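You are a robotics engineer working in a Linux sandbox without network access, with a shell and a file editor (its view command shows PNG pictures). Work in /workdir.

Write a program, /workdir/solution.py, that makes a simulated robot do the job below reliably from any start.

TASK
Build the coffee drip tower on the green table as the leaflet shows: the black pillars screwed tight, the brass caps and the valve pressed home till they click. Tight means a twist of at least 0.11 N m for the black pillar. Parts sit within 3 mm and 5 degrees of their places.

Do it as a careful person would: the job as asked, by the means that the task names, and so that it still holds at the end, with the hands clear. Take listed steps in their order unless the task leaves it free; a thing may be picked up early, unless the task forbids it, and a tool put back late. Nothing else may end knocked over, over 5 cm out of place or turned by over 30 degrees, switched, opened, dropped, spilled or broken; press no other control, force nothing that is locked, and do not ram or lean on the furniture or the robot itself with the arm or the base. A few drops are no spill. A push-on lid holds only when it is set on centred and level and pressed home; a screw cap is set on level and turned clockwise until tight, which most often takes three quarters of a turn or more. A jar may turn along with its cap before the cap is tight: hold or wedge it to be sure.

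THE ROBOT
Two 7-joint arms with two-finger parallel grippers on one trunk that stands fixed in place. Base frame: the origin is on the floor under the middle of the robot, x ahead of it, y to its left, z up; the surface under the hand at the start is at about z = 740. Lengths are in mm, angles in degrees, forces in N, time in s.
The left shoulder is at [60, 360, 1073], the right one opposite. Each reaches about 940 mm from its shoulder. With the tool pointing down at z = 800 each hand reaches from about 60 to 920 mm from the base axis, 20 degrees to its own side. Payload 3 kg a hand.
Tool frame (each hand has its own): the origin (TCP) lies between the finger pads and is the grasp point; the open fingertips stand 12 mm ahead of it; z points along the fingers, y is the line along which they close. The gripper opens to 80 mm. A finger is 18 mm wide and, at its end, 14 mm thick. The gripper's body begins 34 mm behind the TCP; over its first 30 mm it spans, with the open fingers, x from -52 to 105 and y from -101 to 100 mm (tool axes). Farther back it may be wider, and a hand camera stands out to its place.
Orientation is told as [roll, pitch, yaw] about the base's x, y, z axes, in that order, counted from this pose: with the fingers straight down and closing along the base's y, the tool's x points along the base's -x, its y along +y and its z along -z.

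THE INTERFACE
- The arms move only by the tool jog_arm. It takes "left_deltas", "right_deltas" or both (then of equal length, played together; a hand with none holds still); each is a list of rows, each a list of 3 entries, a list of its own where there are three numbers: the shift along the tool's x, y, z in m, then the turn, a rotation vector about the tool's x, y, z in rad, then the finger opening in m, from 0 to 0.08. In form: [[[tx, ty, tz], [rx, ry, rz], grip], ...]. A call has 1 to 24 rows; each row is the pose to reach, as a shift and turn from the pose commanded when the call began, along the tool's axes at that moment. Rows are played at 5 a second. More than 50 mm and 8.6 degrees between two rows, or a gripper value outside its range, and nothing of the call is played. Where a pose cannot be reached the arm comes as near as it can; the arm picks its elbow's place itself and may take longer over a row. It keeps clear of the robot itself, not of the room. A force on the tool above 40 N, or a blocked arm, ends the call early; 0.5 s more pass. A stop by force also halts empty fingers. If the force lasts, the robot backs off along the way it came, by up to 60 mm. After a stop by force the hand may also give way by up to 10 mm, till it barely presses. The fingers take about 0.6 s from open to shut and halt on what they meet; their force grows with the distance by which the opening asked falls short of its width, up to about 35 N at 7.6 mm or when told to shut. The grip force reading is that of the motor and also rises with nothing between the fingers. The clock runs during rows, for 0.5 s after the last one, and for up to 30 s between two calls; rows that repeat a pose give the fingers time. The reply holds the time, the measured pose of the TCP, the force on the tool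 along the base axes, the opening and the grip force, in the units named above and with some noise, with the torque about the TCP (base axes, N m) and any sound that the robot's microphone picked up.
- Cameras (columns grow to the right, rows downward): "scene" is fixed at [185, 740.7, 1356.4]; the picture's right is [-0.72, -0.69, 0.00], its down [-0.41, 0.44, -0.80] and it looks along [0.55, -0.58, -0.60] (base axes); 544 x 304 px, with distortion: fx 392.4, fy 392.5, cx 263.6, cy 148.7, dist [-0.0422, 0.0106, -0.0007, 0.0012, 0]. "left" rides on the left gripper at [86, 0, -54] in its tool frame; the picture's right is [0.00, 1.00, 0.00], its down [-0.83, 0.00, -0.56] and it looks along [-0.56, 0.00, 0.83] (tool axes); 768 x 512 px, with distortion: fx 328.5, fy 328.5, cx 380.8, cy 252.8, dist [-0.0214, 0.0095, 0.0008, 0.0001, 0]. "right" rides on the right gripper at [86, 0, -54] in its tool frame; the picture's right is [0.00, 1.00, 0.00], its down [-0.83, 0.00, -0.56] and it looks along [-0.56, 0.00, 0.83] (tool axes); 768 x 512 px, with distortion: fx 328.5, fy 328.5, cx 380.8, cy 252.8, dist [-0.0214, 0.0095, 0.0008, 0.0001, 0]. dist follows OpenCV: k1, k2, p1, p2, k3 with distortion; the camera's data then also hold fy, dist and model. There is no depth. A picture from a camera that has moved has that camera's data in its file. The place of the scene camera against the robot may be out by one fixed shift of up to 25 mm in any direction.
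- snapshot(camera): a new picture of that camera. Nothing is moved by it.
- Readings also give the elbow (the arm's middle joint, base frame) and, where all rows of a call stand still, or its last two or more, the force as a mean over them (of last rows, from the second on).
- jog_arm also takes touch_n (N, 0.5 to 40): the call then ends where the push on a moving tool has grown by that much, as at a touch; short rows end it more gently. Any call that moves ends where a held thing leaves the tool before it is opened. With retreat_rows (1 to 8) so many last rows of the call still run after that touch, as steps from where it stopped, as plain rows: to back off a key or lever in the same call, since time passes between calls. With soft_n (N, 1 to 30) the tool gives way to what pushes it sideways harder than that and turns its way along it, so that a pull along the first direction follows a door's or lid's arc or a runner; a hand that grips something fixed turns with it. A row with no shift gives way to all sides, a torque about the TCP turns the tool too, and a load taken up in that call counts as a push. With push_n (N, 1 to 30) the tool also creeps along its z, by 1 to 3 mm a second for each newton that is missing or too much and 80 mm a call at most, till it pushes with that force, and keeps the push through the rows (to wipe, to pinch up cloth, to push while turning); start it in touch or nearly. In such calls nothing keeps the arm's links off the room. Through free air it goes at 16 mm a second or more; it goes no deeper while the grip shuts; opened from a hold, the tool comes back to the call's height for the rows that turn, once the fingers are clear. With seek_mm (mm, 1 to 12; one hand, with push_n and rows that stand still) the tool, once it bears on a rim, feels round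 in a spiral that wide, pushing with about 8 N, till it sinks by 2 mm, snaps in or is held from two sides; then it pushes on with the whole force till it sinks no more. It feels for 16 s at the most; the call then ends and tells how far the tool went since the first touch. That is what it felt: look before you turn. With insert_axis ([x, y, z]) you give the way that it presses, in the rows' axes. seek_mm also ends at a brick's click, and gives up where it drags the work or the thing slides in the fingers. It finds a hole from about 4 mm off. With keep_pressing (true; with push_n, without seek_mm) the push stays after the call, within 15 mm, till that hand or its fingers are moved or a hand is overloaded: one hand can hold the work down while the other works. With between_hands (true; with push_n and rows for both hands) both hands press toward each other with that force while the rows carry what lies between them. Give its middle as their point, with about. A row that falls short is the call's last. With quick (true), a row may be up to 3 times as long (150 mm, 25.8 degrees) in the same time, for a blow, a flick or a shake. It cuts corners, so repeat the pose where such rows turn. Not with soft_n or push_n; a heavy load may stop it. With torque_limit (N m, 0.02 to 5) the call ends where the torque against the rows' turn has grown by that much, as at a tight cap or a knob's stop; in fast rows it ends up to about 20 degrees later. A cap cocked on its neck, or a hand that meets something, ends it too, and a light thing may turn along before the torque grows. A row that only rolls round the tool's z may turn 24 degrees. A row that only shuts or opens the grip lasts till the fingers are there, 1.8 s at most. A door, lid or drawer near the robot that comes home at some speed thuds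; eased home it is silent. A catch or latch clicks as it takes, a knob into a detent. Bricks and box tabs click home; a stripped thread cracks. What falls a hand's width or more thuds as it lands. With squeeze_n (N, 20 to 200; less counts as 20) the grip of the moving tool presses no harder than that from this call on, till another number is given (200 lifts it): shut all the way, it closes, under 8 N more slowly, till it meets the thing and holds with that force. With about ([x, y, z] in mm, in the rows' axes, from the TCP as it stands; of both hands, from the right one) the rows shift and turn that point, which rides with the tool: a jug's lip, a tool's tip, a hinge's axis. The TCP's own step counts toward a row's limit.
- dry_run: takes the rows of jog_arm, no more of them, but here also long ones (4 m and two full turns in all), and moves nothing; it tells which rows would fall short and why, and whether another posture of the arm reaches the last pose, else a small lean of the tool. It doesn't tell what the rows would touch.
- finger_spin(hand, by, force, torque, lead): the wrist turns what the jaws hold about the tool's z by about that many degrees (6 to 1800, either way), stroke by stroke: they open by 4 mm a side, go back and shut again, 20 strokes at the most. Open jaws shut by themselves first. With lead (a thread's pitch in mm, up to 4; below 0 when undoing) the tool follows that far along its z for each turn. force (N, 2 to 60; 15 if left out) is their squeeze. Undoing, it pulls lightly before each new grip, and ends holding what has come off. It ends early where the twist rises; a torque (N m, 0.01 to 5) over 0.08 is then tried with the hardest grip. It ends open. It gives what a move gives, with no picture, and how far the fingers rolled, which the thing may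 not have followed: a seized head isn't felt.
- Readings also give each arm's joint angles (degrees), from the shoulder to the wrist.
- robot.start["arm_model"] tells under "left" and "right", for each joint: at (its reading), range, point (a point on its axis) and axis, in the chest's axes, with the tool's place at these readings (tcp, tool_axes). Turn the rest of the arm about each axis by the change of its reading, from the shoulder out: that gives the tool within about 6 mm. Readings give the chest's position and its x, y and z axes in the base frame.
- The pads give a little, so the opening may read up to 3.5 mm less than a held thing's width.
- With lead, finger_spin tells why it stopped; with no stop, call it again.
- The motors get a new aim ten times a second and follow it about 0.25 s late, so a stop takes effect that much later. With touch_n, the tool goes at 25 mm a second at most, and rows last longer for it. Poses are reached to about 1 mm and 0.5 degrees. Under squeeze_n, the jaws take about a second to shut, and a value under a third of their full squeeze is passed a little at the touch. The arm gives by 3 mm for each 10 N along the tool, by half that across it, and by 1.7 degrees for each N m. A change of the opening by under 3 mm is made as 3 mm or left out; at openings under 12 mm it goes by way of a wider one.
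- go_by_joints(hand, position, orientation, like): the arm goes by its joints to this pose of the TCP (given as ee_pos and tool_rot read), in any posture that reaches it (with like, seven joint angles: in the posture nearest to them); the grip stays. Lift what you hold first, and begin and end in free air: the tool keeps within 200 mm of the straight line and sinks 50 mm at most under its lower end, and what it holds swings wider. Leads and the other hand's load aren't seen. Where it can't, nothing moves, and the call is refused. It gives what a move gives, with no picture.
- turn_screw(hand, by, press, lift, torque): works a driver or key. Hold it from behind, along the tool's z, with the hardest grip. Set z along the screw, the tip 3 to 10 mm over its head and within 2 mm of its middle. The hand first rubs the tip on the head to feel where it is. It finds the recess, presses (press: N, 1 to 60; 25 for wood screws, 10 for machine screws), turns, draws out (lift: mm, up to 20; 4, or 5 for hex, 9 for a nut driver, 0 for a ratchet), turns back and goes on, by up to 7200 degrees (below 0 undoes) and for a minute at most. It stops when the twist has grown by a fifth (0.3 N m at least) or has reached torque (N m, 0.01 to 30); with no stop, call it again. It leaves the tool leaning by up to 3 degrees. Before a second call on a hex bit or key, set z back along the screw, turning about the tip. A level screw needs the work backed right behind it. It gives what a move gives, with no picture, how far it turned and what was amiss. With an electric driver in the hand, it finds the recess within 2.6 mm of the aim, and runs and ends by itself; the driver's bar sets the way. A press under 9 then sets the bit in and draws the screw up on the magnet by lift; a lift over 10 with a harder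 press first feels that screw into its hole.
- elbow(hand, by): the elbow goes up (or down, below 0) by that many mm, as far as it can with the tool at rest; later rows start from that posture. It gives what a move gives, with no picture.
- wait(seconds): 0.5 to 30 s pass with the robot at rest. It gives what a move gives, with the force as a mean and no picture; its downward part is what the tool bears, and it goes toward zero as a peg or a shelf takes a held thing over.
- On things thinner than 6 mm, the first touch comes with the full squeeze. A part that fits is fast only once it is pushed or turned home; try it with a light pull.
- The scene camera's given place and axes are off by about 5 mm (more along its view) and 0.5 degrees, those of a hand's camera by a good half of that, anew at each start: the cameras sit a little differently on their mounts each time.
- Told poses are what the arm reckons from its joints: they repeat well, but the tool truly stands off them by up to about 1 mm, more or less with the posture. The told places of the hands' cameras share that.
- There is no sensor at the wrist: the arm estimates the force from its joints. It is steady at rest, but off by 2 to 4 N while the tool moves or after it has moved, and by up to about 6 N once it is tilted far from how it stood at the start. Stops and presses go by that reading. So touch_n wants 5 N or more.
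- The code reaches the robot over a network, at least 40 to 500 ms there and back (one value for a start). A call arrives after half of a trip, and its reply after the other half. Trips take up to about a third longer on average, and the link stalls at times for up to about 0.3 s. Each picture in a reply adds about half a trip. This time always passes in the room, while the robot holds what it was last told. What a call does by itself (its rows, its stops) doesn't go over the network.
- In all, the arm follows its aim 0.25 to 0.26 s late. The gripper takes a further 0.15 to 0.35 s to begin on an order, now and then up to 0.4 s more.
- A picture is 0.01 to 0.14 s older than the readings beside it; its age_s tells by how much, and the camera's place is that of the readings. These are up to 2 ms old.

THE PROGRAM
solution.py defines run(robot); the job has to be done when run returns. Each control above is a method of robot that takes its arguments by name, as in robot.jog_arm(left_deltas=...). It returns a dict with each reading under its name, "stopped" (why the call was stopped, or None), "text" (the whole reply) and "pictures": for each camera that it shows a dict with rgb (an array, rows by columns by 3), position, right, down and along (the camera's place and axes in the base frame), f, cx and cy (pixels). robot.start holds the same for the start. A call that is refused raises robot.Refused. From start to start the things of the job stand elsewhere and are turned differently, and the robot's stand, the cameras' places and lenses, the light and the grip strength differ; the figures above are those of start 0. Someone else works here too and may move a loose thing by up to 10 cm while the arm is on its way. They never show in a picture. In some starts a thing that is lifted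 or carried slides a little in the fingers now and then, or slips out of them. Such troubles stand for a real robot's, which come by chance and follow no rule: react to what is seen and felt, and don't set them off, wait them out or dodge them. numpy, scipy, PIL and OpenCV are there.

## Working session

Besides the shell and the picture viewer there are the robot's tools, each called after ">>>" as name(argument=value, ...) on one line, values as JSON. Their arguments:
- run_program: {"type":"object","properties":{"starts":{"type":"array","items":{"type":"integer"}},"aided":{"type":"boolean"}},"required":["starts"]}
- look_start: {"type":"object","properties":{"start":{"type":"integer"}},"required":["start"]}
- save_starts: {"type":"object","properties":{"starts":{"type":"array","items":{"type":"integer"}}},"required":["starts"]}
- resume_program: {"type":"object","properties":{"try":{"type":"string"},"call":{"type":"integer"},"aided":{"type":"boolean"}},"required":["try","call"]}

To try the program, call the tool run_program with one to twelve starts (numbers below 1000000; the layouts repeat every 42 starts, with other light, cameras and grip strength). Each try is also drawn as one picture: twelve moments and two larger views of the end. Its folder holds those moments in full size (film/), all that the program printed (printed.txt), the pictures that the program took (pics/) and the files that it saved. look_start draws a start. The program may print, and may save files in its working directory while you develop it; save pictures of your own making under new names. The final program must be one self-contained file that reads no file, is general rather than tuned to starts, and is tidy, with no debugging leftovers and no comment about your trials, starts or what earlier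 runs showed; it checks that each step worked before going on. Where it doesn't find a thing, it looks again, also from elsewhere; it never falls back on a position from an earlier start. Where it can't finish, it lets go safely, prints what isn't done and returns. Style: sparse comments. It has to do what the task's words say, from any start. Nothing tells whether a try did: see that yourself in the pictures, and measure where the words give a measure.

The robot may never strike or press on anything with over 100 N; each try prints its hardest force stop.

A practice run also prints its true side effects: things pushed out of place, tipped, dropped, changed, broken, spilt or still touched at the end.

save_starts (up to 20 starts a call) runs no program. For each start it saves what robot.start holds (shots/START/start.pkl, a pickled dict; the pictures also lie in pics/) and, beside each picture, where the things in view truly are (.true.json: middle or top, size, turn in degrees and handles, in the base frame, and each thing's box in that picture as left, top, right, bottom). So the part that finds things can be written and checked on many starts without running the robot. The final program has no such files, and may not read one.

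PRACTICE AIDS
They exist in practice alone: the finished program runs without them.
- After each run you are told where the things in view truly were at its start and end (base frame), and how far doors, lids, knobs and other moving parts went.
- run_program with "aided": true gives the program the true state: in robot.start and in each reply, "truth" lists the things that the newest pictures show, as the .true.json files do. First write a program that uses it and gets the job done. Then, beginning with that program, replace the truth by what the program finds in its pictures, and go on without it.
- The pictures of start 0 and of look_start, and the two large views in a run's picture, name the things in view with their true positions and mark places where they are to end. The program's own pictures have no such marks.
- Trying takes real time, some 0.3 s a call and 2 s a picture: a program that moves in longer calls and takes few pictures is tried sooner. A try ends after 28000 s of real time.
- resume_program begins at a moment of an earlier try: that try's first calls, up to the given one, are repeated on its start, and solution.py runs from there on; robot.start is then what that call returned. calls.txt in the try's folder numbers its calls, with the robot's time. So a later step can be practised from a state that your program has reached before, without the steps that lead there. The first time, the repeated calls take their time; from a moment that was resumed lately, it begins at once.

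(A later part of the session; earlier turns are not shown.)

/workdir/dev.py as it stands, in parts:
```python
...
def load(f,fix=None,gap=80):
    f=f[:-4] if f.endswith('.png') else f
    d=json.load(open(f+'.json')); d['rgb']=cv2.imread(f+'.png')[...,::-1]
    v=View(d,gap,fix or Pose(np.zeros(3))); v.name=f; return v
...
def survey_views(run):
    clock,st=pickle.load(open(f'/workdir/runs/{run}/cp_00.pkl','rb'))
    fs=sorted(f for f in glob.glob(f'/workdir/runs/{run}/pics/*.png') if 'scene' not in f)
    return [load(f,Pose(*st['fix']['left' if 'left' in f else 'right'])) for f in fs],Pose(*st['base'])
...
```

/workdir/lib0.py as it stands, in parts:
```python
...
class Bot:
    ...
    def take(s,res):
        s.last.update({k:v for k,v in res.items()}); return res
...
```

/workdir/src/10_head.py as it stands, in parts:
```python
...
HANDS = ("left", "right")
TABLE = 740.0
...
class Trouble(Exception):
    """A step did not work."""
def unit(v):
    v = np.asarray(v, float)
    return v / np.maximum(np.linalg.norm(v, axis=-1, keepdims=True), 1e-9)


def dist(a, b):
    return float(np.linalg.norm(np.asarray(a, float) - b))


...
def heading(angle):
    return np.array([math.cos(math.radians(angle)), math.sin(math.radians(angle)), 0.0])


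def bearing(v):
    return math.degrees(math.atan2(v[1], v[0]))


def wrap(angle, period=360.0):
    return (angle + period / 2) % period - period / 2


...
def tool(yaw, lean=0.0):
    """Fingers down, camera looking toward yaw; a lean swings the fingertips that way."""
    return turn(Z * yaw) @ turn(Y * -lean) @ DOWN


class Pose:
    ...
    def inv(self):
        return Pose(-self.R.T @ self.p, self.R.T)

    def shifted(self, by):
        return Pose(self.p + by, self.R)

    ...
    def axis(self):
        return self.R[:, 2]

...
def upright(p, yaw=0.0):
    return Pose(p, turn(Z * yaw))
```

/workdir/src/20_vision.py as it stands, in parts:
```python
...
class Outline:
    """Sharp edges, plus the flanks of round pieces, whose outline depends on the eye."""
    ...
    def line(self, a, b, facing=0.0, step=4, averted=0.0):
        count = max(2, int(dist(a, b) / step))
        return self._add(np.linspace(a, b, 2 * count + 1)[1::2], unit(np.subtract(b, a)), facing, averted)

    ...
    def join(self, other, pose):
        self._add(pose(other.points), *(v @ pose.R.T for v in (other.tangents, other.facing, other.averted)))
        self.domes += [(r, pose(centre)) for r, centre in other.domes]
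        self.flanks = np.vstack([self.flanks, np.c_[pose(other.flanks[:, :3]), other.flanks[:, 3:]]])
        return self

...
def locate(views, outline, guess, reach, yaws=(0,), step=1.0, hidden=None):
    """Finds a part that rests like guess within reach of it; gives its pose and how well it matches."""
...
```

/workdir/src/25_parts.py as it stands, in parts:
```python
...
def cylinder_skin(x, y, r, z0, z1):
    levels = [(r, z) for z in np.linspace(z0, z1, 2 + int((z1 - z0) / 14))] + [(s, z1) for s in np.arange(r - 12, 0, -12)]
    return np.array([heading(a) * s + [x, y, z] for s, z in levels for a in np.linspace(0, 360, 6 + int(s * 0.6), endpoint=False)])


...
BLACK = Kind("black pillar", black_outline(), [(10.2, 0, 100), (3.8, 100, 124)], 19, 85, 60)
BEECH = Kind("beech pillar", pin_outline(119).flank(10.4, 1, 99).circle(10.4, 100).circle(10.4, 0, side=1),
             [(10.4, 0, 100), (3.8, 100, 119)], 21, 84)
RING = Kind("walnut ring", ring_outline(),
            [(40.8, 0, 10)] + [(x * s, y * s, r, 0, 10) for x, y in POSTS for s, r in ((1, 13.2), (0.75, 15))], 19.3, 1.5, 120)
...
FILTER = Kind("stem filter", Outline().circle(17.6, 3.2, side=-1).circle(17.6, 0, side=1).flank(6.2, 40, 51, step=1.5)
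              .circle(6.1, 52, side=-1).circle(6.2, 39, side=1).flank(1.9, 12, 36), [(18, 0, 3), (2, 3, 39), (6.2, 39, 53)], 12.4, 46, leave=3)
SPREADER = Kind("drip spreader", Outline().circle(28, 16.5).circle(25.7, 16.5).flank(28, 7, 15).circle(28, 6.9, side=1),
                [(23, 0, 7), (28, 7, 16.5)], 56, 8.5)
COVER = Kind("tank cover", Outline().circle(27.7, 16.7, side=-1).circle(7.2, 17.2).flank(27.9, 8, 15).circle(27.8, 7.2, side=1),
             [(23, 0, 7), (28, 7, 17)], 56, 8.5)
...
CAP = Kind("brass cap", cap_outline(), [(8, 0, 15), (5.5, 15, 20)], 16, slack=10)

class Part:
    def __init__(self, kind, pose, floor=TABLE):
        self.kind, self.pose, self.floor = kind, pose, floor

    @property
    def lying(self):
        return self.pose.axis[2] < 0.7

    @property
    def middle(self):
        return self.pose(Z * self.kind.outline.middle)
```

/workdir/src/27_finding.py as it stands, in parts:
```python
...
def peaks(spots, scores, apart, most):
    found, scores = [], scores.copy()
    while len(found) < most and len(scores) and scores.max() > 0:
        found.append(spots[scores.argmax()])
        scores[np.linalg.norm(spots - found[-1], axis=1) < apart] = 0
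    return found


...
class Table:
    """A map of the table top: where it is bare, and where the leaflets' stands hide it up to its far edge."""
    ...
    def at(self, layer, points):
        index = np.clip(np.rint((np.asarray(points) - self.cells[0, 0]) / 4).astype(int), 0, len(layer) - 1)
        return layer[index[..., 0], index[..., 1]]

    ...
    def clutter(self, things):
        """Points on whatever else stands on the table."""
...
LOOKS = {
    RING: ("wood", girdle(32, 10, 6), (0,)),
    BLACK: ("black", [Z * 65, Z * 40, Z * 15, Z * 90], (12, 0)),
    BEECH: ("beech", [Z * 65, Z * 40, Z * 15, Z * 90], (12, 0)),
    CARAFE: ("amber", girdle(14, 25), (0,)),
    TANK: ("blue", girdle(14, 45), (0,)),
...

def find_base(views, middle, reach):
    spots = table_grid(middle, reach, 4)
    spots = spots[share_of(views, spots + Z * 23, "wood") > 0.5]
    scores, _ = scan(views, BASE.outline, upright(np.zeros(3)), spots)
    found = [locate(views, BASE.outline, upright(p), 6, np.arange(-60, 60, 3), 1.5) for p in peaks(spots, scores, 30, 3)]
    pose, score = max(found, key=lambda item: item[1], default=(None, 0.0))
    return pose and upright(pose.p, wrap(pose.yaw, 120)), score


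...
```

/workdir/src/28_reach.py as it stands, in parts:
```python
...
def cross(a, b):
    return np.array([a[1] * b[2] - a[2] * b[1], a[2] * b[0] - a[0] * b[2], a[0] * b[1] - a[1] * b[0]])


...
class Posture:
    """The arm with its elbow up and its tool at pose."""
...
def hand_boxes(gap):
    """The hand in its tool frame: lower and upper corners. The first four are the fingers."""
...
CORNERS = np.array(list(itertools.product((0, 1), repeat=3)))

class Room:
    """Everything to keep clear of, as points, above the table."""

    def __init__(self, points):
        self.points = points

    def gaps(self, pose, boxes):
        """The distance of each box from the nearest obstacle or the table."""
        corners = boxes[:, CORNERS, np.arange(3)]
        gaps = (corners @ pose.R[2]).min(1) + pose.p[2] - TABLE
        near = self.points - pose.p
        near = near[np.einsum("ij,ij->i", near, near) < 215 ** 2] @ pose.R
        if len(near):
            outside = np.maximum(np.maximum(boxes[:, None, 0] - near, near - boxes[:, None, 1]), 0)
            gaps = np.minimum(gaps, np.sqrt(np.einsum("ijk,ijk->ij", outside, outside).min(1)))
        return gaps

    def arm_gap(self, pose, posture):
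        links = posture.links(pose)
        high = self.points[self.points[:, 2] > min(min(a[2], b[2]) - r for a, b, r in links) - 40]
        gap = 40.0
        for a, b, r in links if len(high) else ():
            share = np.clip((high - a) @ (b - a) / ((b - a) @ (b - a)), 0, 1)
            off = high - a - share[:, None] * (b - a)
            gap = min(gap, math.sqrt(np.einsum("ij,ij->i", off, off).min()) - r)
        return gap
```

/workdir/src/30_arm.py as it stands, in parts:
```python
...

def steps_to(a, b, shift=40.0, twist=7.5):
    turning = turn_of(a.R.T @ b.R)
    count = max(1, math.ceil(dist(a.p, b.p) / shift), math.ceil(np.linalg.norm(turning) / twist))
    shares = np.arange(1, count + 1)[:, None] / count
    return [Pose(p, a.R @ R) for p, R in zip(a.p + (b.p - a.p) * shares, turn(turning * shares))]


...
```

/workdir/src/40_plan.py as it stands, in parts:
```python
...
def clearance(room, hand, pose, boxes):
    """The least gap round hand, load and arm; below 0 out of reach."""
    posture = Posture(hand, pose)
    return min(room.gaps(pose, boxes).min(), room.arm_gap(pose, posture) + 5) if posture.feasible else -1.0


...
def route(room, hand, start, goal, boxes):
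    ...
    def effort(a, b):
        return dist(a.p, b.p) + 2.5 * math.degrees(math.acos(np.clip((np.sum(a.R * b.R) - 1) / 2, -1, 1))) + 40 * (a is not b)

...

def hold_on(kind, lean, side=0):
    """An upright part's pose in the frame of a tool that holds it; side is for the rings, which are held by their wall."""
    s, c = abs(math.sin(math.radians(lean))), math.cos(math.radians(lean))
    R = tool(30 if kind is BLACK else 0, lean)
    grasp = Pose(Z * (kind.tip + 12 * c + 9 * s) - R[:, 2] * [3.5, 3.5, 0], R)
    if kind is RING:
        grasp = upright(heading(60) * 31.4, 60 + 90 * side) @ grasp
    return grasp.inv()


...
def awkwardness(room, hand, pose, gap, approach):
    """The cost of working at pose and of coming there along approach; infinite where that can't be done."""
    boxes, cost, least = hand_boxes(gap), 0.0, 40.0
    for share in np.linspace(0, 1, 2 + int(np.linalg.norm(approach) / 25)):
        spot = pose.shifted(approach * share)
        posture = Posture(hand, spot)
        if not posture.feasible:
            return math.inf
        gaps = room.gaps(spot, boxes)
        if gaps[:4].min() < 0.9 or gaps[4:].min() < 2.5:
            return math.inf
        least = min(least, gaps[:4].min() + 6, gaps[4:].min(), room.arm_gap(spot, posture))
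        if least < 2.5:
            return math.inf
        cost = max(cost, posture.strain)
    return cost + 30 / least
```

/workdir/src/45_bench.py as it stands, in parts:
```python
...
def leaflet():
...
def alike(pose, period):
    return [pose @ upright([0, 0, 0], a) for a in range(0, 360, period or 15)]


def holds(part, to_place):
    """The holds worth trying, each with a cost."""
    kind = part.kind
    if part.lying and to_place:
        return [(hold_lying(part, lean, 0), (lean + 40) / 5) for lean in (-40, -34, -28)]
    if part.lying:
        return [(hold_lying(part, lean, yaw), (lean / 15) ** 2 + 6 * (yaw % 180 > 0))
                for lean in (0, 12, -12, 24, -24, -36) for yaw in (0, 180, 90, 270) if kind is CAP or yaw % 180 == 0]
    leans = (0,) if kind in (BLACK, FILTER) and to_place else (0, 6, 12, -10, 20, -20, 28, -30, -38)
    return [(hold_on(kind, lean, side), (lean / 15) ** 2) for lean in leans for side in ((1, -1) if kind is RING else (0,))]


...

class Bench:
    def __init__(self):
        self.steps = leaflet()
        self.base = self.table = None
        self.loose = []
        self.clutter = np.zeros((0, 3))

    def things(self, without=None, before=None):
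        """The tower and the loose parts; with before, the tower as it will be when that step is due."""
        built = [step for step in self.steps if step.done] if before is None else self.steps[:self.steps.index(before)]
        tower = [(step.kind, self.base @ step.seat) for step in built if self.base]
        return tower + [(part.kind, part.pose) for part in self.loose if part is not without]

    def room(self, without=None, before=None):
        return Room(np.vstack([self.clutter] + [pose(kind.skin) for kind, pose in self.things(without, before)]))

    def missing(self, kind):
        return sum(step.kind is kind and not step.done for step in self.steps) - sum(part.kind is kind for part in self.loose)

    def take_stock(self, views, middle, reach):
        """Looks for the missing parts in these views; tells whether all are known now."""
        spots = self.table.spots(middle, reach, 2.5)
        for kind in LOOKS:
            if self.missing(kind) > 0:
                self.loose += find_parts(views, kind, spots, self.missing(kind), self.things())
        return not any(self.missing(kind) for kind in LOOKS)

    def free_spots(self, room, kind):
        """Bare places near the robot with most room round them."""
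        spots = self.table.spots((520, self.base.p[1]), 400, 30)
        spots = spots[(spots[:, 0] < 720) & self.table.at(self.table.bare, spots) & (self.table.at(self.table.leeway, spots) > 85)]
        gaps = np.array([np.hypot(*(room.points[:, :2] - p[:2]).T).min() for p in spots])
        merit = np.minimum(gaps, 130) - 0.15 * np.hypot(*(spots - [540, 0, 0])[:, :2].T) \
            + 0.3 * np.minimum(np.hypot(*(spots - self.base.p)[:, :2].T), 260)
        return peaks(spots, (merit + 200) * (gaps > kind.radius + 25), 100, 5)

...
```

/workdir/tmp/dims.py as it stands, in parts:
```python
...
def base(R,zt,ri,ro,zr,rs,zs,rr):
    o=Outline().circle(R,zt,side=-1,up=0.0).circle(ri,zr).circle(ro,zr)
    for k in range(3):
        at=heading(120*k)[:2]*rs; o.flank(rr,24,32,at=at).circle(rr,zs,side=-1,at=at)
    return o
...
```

```bash
cd /workdir && python3 - <<'EOF'
s=open('src/28_reach.py').read()
a=s.index('class Room:'); b=s.index('    def arm_gap')
s=s[:a]+'''class Room:
    """Everything to keep clear of, as points, and the hands and poses that have proved bad."""

    def __init__(self, points, failed=()):
        self.points, self.failed = points, failed

    def gaps(self, pose, boxes):
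        """The distance of each box from the nearest obstacle."""
        near = self.points - pose.p
        near = near[np.einsum("ij,ij->i", near, near) < 215 ** 2] @ pose.R
        if not len(near):
            return np.full(len(boxes), 50.0)
        outside = np.maximum(np.maximum(boxes[:, None, 0] - near, near - boxes[:, None, 1]), 0)
        return np.sqrt(np.einsum("ijk,ijk->ij", outside, outside).min(1))

    def has_failed(self, hand, pose):
        return any(hand == name and dist(pose.p, bad.p) < 25 and twist(pose, bad) < 11 for name, bad in self.failed)

'''+s[b:]
s=s.replace('''class Room:''','''def heights(pose, boxes):
    """How far each box is above the table."""
    return (boxes[:, CORNERS, np.arange(3)] @ pose.R[2]).min(1) + pose.p[2] - TABLE


class Room:''')
open('src/28_reach.py','w').write(s)

s=open('src/10_head.py').read()
s+='''def twist(a, b):
    return math.degrees(math.acos(min(max((np.sum(a.R * b.R) - 1) / 2, -1), 1)))


'''
open('src/10_head.py','w').write(s)

s=open('src/30_arm.py').read()
s=s.replace("shift=40.0, twist=7.5","shift=40.0, swing=7.5").replace("np.linalg.norm(turning) / twist","np.linalg.norm(turning) / swing")
open('src/30_arm.py','w').write(s)

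s=open('src/40_plan.py').read()
s=s.replace('''    return min(room.gaps(pose, boxes).min(), room.arm_gap(pose, posture) + 5) if posture.feasible else -1.0''',
'''    if not posture.feasible:
        return -1.0
    return min(heights(pose, boxes).min(), room.gaps(pose, boxes).min(), room.arm_gap(pose, posture) + 5)''')
s=s.replace("2.5 * math.degrees(math.acos(np.clip((np.sum(a.R * b.R) - 1) / 2, -1, 1)))","2.5 * twist(a, b)")
a=s.index('def hold_on')
s=s[:a]+'''def toe(lean):
    """How far the fingertips reach below the TCP."""
    return 12 * math.cos(math.radians(lean)) + 9 * abs(math.sin(math.radians(lean)))


def hold_on(kind, lean, side=0, deeper=0):
    """An upright part's pose in the frame of a tool that holds it; side is for the rings, which are held by their wall."""
    R = tool(30 if kind is BLACK else 0, lean)
    grasp = Pose(Z * (kind.tip - deeper + toe(lean)) - R[:, 2] * [3.5, 3.5, 0], R)
    if kind is RING:
        grasp = upright(heading(60) * 31.4, 60 + 90 * side) @ grasp
    return grasp.inv()


def hold_lying(part, lean, yaw, aside=0):
    """The same for a part on its side; at yaw 0 the camera looks toward its top."""
    kind, ahead = part.kind, bearing(part.pose.axis) + yaw
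    R = tool(ahead, lean)
    p = part.pose(Z * (kind.tip + 6 if kind is not CAP else 15 if lean <= -28 and yaw == 0 else 10))
    p += heading(ahead) * aside - 3.5 * R[:, 2]
    p[2] = max(p[2], part.floor + 1.2 + toe(lean))
    return Pose(p, R).inv() @ part.pose


def span(kind, hold):
    """The part's width between the fingers."""
    askew = min(abs(hold.axis[1]), 1)
    return kind.width if kind is not CAP else 8 + 8 * math.sqrt(1 - askew ** 2) + 12 * askew


def awkwardness(room, hand, pose, gap, rise):
    """The cost of working at pose and of coming down there from that far above; infinite where that can't be done."""
    boxes, cost = hand_boxes(gap), 0.0
    least = min(40.0, 4 + heights(pose, boxes[4:]).min())
    if least < 6.5 or room.has_failed(hand, pose):
        return math.inf
    for share in np.linspace(0, 1, 2 + int(rise / 25)):
        spot = pose.shifted(Z * rise * share)
        posture = Posture(hand, spot)
        if not posture.feasible:
            return math.inf
        gaps = room.gaps(spot, boxes)
        least = min(least, 1.5 * gaps[:4].min() + 1, gaps[4:].min(), room.arm_gap(spot, posture))
        if least < 2.5:
            return math.inf
        cost = max(cost, posture.strain)
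    return cost + 30 / least


'''
open('src/40_plan.py','w').write(s)

s=open('src/45_bench.py').read()
a=s.index('def holds('); b=s.index('class Bench:')
s=s[:a]+'''def fitting_holds(part):
    """The holds in which the part can go into its place, each with a cost."""
    kind = part.kind
    if part.lying:
        return [(hold_lying(part, lean, 0), (lean + 40) / 5) for lean in (-40, -34, -28) if kind is CAP]
    leans = (0,) if kind in (BLACK, FILTER) else (0, 6, 12, -10, 20, -20, 28, -30, -38)
    return [(hold_on(kind, lean, side), (lean / 15) ** 2) for lean in leans for side in ((1, -1) if kind is RING else (0,))]


def carrying_holds(part):
    """The holds in which the part can be moved on the table."""
    kind, leans = part.kind, (0, 10, -10, 20, -20, 28, -28, 36, -36, 44, -44)
    if part.lying:
        return [(hold_lying(part, lean, yaw, aside), (lean / 15) ** 2 + (1 + 3 * abs(heading(yaw)[1])) * (yaw % 180 > 0) + abs(aside) / 2)
                for lean in leans for yaw in range(0, 360, 15) for aside in (0, 4, -4)]
    deeper = 7 if kind in (FILTER, SPREADER, COVER) else 0
    return [(hold_on(kind, lean, side, deeper), (lean / 15) ** 2) for lean in leans for side in ((1, -1) if kind is RING else (0,))]


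def easiest(room, hand, poses, hold, gap, rise):
    back = hold.inv()
    return min(((awkwardness(room, hand, pose @ back, gap, rise), pose) for pose in poses), key=lambda option: option[0])


Transfer = collections.namedtuple("Transfer", "cost hand part hold start end")
NO_TRANSFER = Transfer(math.inf, None, None, None, None, None)


def by_cost(transfers):
    return sorted((transfer for transfer in transfers if transfer.cost < math.inf), key=lambda transfer: transfer.cost)


def cheapest(transfers):
    return (by_cost(transfers) + [NO_TRANSFER])[0]


def with_pick(room, part, transfers, spare=0.0):
    """Adds to each transfer how to take the part; keeps those that cost at most spare more than the best."""
    starts = [part.pose] if part.lying else alike(part.pose, part.kind.period)
    found, least = [], math.inf
    for transfer in by_cost(transfers):
        if transfer.cost < least + spare:
            cost, start = easiest(room, transfer.hand, starts, transfer.hold, span(part.kind, transfer.hold) + part.kind.slack, 60)
            found.append(transfer._replace(cost=transfer.cost + cost, part=part, start=start))
            least = min(least, found[-1].cost)
    return [transfer for transfer in by_cost(found) if transfer.cost <= least + spare]


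def with_put(room, transfer, ends, gap, rise):
    cost, end = easiest(room, transfer.hand, ends, transfer.hold, gap, rise)
    return transfer._replace(cost=transfer.cost + cost, end=end)


def either_hand(part, holds):
    return [Transfer(cost, hand, part, hold, None, None) for hand in HANDS for hold, cost in holds]


def picks(room, part, spare=0.0):
    return with_pick(room, part, either_hand(part, carrying_holds(part)), spare)


'''+s[b:]
a=s.index('class Bench:'); b=s.index('    def missing(')
s=s[:a]+'''class Bench:
    def __init__(self):
        self.steps = leaflet()
        self.base = self.table = None
        self.loose, self.failed = [], []
        self.clutter = np.zeros((0, 3))

    def tower(self, before=None):
        """The parts of the tower as it is, or as it will be when that step is due."""
        built = [step for step in self.steps if step.done] if before is None else self.steps[:self.steps.index(before)]
        return [(step.kind, self.base @ step.seat) for step in built if self.base]

    def things(self, without=None, before=None):
        return self.tower(before) + [(part.kind, part.pose) for part in self.loose if part is not without]

    def room(self, things):
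        return Room(np.vstack([self.clutter] + [pose(kind.skin) for kind, pose in things]), self.failed)

'''+s[b:]
a=s.index('    def free_spots(')
s=s[:a]+'''    def map_clutter(self, views):
        rack = find_rack(views, self.loose)
        self.clutter = self.table.clutter(self.things())
        if rack:
            outside = (abs(rack.inv()(self.clutter)[:, :2] - RACK_MIDDLE) > RACK_SIZE / 2 + 20).any(1)
            self.clutter = np.vstack([self.clutter[outside], rack(rack_skin())])

    def free_spots(self, room, kind):
        """Bare places near the robot with most room round them."""
        spots = self.table.spots((550, self.base.p[1]), 420, 30)
        spots = spots[(abs(spots[:, 0] - 560) < 165) & self.table.at(self.table.bare, spots) & (self.table.at(self.table.leeway, spots) > 70)]
        gaps = np.array([np.hypot(*(room.points[:, :2] - p[:2]).T).min() for p in spots])
        merit = 200 + np.minimum(gaps, 120) - 0.1 * np.hypot(*(spots - [520, 0, 0])[:, :2].T) \\
            + 0.3 * np.minimum(np.hypot(*(spots - self.base.p)[:, :2].T), 260)
        return peaks(spots, merit * (gaps > kind.radius + 25), 100, 6)

    def ways_in(self, step, part, room):
        kind = step.kind
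        seats = alike((self.base @ step.seat).shifted(Z * 22 * (kind is FILTER)), 120 if kind is RING else 0)
        return [with_put(room, transfer, seats, kind.width + kind.leave, step.rise) for transfer in either_hand(part, fitting_holds(part))]

    def direct(self, step, part):
        room = self.room(self.things(part))
        return cheapest(with_pick(room, part, self.ways_in(step, part, room)))

    def staging(self, step, part):
        """A transfer to a spot on the table from where the part can be brought into its place."""
        now, then, kind = self.room(self.things(part)), self.room(self.things(part, step)), part.kind
        taken = picks(now, part, 8)[:24]
        level = part.pose.shifted(-Z * part.floor - part.middle * [1, 1, 0])
        rests = [Part(kind, upright(spot, yaw) @ level) for spot in self.free_spots(then, kind)
                 for yaw in (range(0, 360, 30) if part.lying else (0,))]
        ways = self.ways_in(step, part, then) if taken else []
        best = NO_TRANSFER
        for onward in by_cost(cheapest(with_pick(then, rest, ways)) for rest in rests):
            ends = [onward.part.pose] if part.lying else alike(onward.part.pose, 120 if kind is RING else 0)
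            for transfer in taken:
                if transfer.cost + onward.cost + 1 < best.cost:
                    transfer = transfer._replace(cost=transfer.cost + onward.cost)
                    best = cheapest([best, with_put(now, transfer, ends, span(kind, transfer.hold) + 8, 50)])
        return best

    def last_step(self, kind):
        return [step for step in self.steps if step.kind is kind][-1]

    def unblocking(self, part):
        """A transfer that clears another loose part out of the way to this one."""
        for way in picks(self.room(self.tower()), part, 3)[:1]:
            grasp, gap = way.start @ way.hold.inv(), span(part.kind, way.hold) + part.kind.slack
            costs = [(awkwardness(Room(other.pose(other.kind.skin)), way.hand, grasp, gap, 60), other) for other in self.loose if other is not part]
            for cost, other in sorted(costs, key=lambda item: -item[0]):
                if cost > min(c for c, _ in costs) + 3:
                    transfer = self.staging(self.last_step(other.kind), other)
                    if transfer.part:
                        return transfer
        return NO_TRANSFER

    def walled_in(self, part, after):
        """Whether the part has to be moved before this step, because the step makes it much harder to take."""
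        due = self.last_step(part.kind)
        if self.steps.index(due) <= self.steps.index(after):
            return False
        if part.ease is None:
            part.ease = [cheapest(picks(self.room(self.tower(step)), part)).cost for step in (None, due)]
        now, finally_ = part.ease
        if finally_ <= now + 3:
            return False
        return cheapest(picks(self.room(self.tower(self.steps[self.steps.index(after) + 1])), part)).cost > now + 2

    def aside(self, step, part):
        transfer = self.staging(step, part)
        return transfer if transfer.part else self.unblocking(part)

    def plan(self, step):
        """The next transfer toward this step, and whether it ends in the step's place."""
        riding = [part for part in self.loose if part.kind is CAP and part.floor > TABLE + 5]
        for part in self.loose:
            if part in riding or self.walled_in(part, step):
                transfer = self.aside(self.last_step(part.kind), part)
                if transfer.part:
                    return transfer, False
        parts = [part for part in self.loose if part.kind is step.kind]
        direct = cheapest(self.direct(step, part) for part in parts)
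        staged = cheapest(self.staging(step, part) for part in parts) if direct.cost > 14 else NO_TRANSFER
        if direct.cost < staged.cost + 3:
            return direct, True
        for transfer in itertools.chain([staged], map(self.unblocking, parts)):
            if transfer.part:
                return transfer, False
        raise Trouble("no way to take and place the " + step.kind.name)


'''
open('src/45_bench.py','w').write(s)

s=open('src/25_parts.py').read()
s=s.replace('''        self.kind, self.pose, self.floor = kind, pose, floor
''','''        self.kind, self.pose, self.floor = kind, pose, floor
        self.ease = None
''')
s=s.replace('''class Part:''','''RACK_MIDDLE, RACK_SIZE = np.array([2.0, -22.0]), np.array([184.0, 204.0])


def rack_outline():
    """The rack's top, about the middle one of the black pillars."""
    corners = [np.append(RACK_MIDDLE + RACK_SIZE / 2 * signs, 12) for signs in ((1, 1), (-1, 1), (-1, -1), (1, -1))]
    rack = Outline()
    for a, b in zip(corners, corners[1:] + corners[:1]):
        rack.line(a, b, np.cross(Z, unit(b - a)))
    return rack


def rack_skin():
    top = [(*(RACK_MIDDLE + RACK_SIZE * share), 12) for share in itertools.product(np.linspace(-0.45, 0.45, 13), repeat=2)]
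    pins = [(x, y, z) for x in (-65, 0, 70) for y in (-55, 0, 55) for z in (19, 26)]
    return np.vstack([rack_outline().points, top, pins, cylinder_skin(-35, -105, 12, 12, 26)])


class Part:''')
open('src/25_parts.py','w').write(s)

s=open('src/27_finding.py').read()
s=s.replace('''def find_base(''','''def find_rack(views, parts):
    rows = [np.array([part.pose.p for part in parts if part.kind is kind and part.floor > TABLE]) for kind in (BLACK, BEECH)]
    if len(rows[0]) < 3 or len(rows[1]) < 3:
        return None
    guess = upright([*rows[0].mean(0)[:2], TABLE], bearing(rows[1].mean(0) - rows[0].mean(0)))
    pose, score = locate(views, rack_outline(), guess, 3, (-1, 0, 1))
    return pose if score > 0.3 else None


def find_base(''')
open('src/27_finding.py','w').write(s)
EOF
cat > tmp/t5.py <<'EOF'
exec(open('/workdir/dev.py').read())
K={k.name:k for k in LOOKS}
def bench(s):
    bp,bR,th,tb=pickle.load(open(f'tmp/lay{s}.pkl','rb')); B=Bench(); B.base=Pose(bp,bR); B.table=Table.__new__(Table); B.table.__dict__=tb
    B.loose=[Part(K[n],Pose(p,R),p[2] if n!='brass cap' else (740 if p[2]<755 else 751)) for n,p,R in th]; B.map_clutter(survey_views(f'022_start{s}')[0]); return B
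D=lambda g:'%.0f/%.0f'%(wrap(bearing(g.R[:,1])-90),np.degrees(np.arcsin(-g.R[2,0])))
def txt(t,final):
    return '%s %s%.0f %s%s'%(t.part.kind.name.split()[-1 if 'pillar' not in t.part.kind.name else 0],t.hand[0],t.cost,D(t.start@t.hold.inv()),'' if final else ' >(%d,%d)'%tuple(t.end.p[:2]))
if __name__=='__main__':
  for s in map(int,sys.argv[1:]):
    B=bench(s); out=[]; t1=time.time()
    for i,step in enumerate(B.steps[1:]):
        try:
            for _ in range(9):
                t,final=B.plan(step)
                if not final or t.cost>12: out.append('%d:'%(i+1)+txt(t,final))
                B.loose.remove(t.part)
                if final: break
                B.loose.append(Part(t.part.kind,t.end))
        except Trouble as e: out.append('!!! '+str(e)+str([np.round(p.middle-B.base.p) for p in B.loose if p.kind is step.kind]))
        step.done=True
    print(s,'%.0fs'%(time.time()-t1),' | '.join(out),flush=True)
EOF
(python3 tmp/t5.py 10 17 14 35 34 > tmp/a.txt 2>&1 & python3 tmp/t5.py 37 4 15 24 30 > tmp/b.txt 2>&1; wait; cat tmp/a.txt tmp/b.txt)
```

```text
10 32s 1:cap l26 167/-28 >(422,-293) | 3:black r4 1/-0 >(400,209) | 3:beech r4 60/-0 >(400,119) | 3:spreader r19 -165/-36 >(520,-120) | 7:beech r3 60/-0 >(430,269) | 7:filter r23 165/-44 >(400,-180) | 14:cap l13 154/-34 | 15:cap r13 -75/-28
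17 30s 1:cover r8 30/10 >(490,290) | 13:cap l12 171/-34 | 14:cap r20 -3/-10 >(390,78) | 15:cap r20 60/20 >(404,71)
14 30s 1:spreader l14 -180/-20 >(460,-101) | 2:black r5 66/-0 >(460,48) | 3:cap l26 -71/10 >(485,-260) | 14:cap r15 -177/-40 | 15:cap r18 -139/-34
35 39s 1:cover l8 -45/10 >(400,-229) | 13:cap r16 73/10 >(450,218) | 14:cap r16 -85/-20 >(399,-69) | 15:cap r21 -72/-20 >(397,121)
34 36s 1:cover l7 -15/-0 >(400,-289) | 2:cap r17 90/-10 >(407,-26) | 14:cap r13 -10/0 >(390,307) | 15:cap r23 -18/-10 >(399,60)
37 29s 1:cap l20 34/-10 >(391,-166) | 7:filter r9 15/10 >(460,249) | 13:cap l12 -26/-28 | 14:cap l14 167/-40 | 15:cap l15 -135/0 >(397,-180)
4 26s 7:filter r10 30/20 >(400,309) | 14:cap r13 22/-0 >(396,319)
15 37s 1:cover l8 15/-10 >(400,90) | 3:cap r18 70/-10 >(661,-143) | 7:filter l19 -15/28 >(670,390) | 14:cap r16 66/-0 >(395,261) | 14:cap l12 66/-34 | 15:cap r22 -6/-10 >(696,-158)
24 45s 1:cover l9 -30/10 >(400,-300) | 8:beech r4 45/-0 >(400,299) | 8:beech r3 60/-0 >(430,119) | 8:spreader r16 -180/-30 | 13:cap r13 -104/-40 | 14:cap r15 61/-10 >(390,89) | 15:cap r19 -18/0 >(450,212)
30 52s 1:cover l12 165/-20 >(430,-150) | !!! no way to take and place the stem filter[array([ 215., -101.,   26.])] | 8:beech r4 60/-0 >(400,239) | 8:beech r4 60/-0 >(430,119) | 8:beech r3 -15/-0 >(520,0) | 13:cap r17 11/-0 >(390,298) | 14:cap r18 0/0 >(429,129) | 15:cap r26 -161/-28 >(428,110)
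```

```bash
cd /workdir && cat > tmp/t8.py <<'EOF'
exec(open('/workdir/tmp/t5.py').read().split("if __name__")[0])
B=bench(30); part=[p for p in B.loose if p.kind is FILTER][0]
for k in (1,4,7):
  room=B.room(B.tower(B.steps[k])); out=[]
  for lean in (-36,-44,-52,36,44,52):
    for deeper in (0,7):
        hold=hold_on(part.kind,lean,0,deeper)
        for st in alike(part.pose,0):
            c=awkwardness(room,'right',st@hold.inv(),28,60)
            if c<math.inf: out.append((round(c+(lean/15)**2,1),D(st@hold.inv()),deeper))
  print(k,sorted(out)[:6])
way=picks(B.room(B.tower(B.steps[4])),part,3)[0]; g=way.start@way.hold.inv()
print([(o.kind.name,round(awkwardness(Room(o.pose(o.kind.skin)),way.hand,g,28,60),1)) for o in B.loose if o is not part])
print([B.walled_in(part,s) for s in B.steps[1:7]],part.ease)
EOF
python3 tmp/t8.py
```

```text
1 [(14.7, '-180/-44', 0), (np.float64(15.0), '0/44', 0), (19.7, '-180/-52', 0), (20.4, '-180/-52', 7)]
4 [(np.float64(15.5), '0/44', 0), (np.float64(16.7), '-180/-44', 0), (np.float64(20.9), '-180/-52', 0), (np.float64(21.0), '-180/-52', 7)]
7 [(np.float64(17.0), '0/44', 0), (np.float64(18.2), '-180/-44', 0), (np.float64(23.8), '-180/-52', 7), (np.float64(23.9), '-180/-52', 0)]Traceback (most recent call last):
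  File "/workdir/tmp/t8.py", line 12, in <module>
    way=picks(B.room(B.tower(B.steps[4])),part,3)[0]; g=way.start@way.hold.inv()
        ~~~~~~~~~~~~~~~~~~~~~~~~~~~~~~~~~~~~~~~~~^^^
IndexError: list index out of range
```

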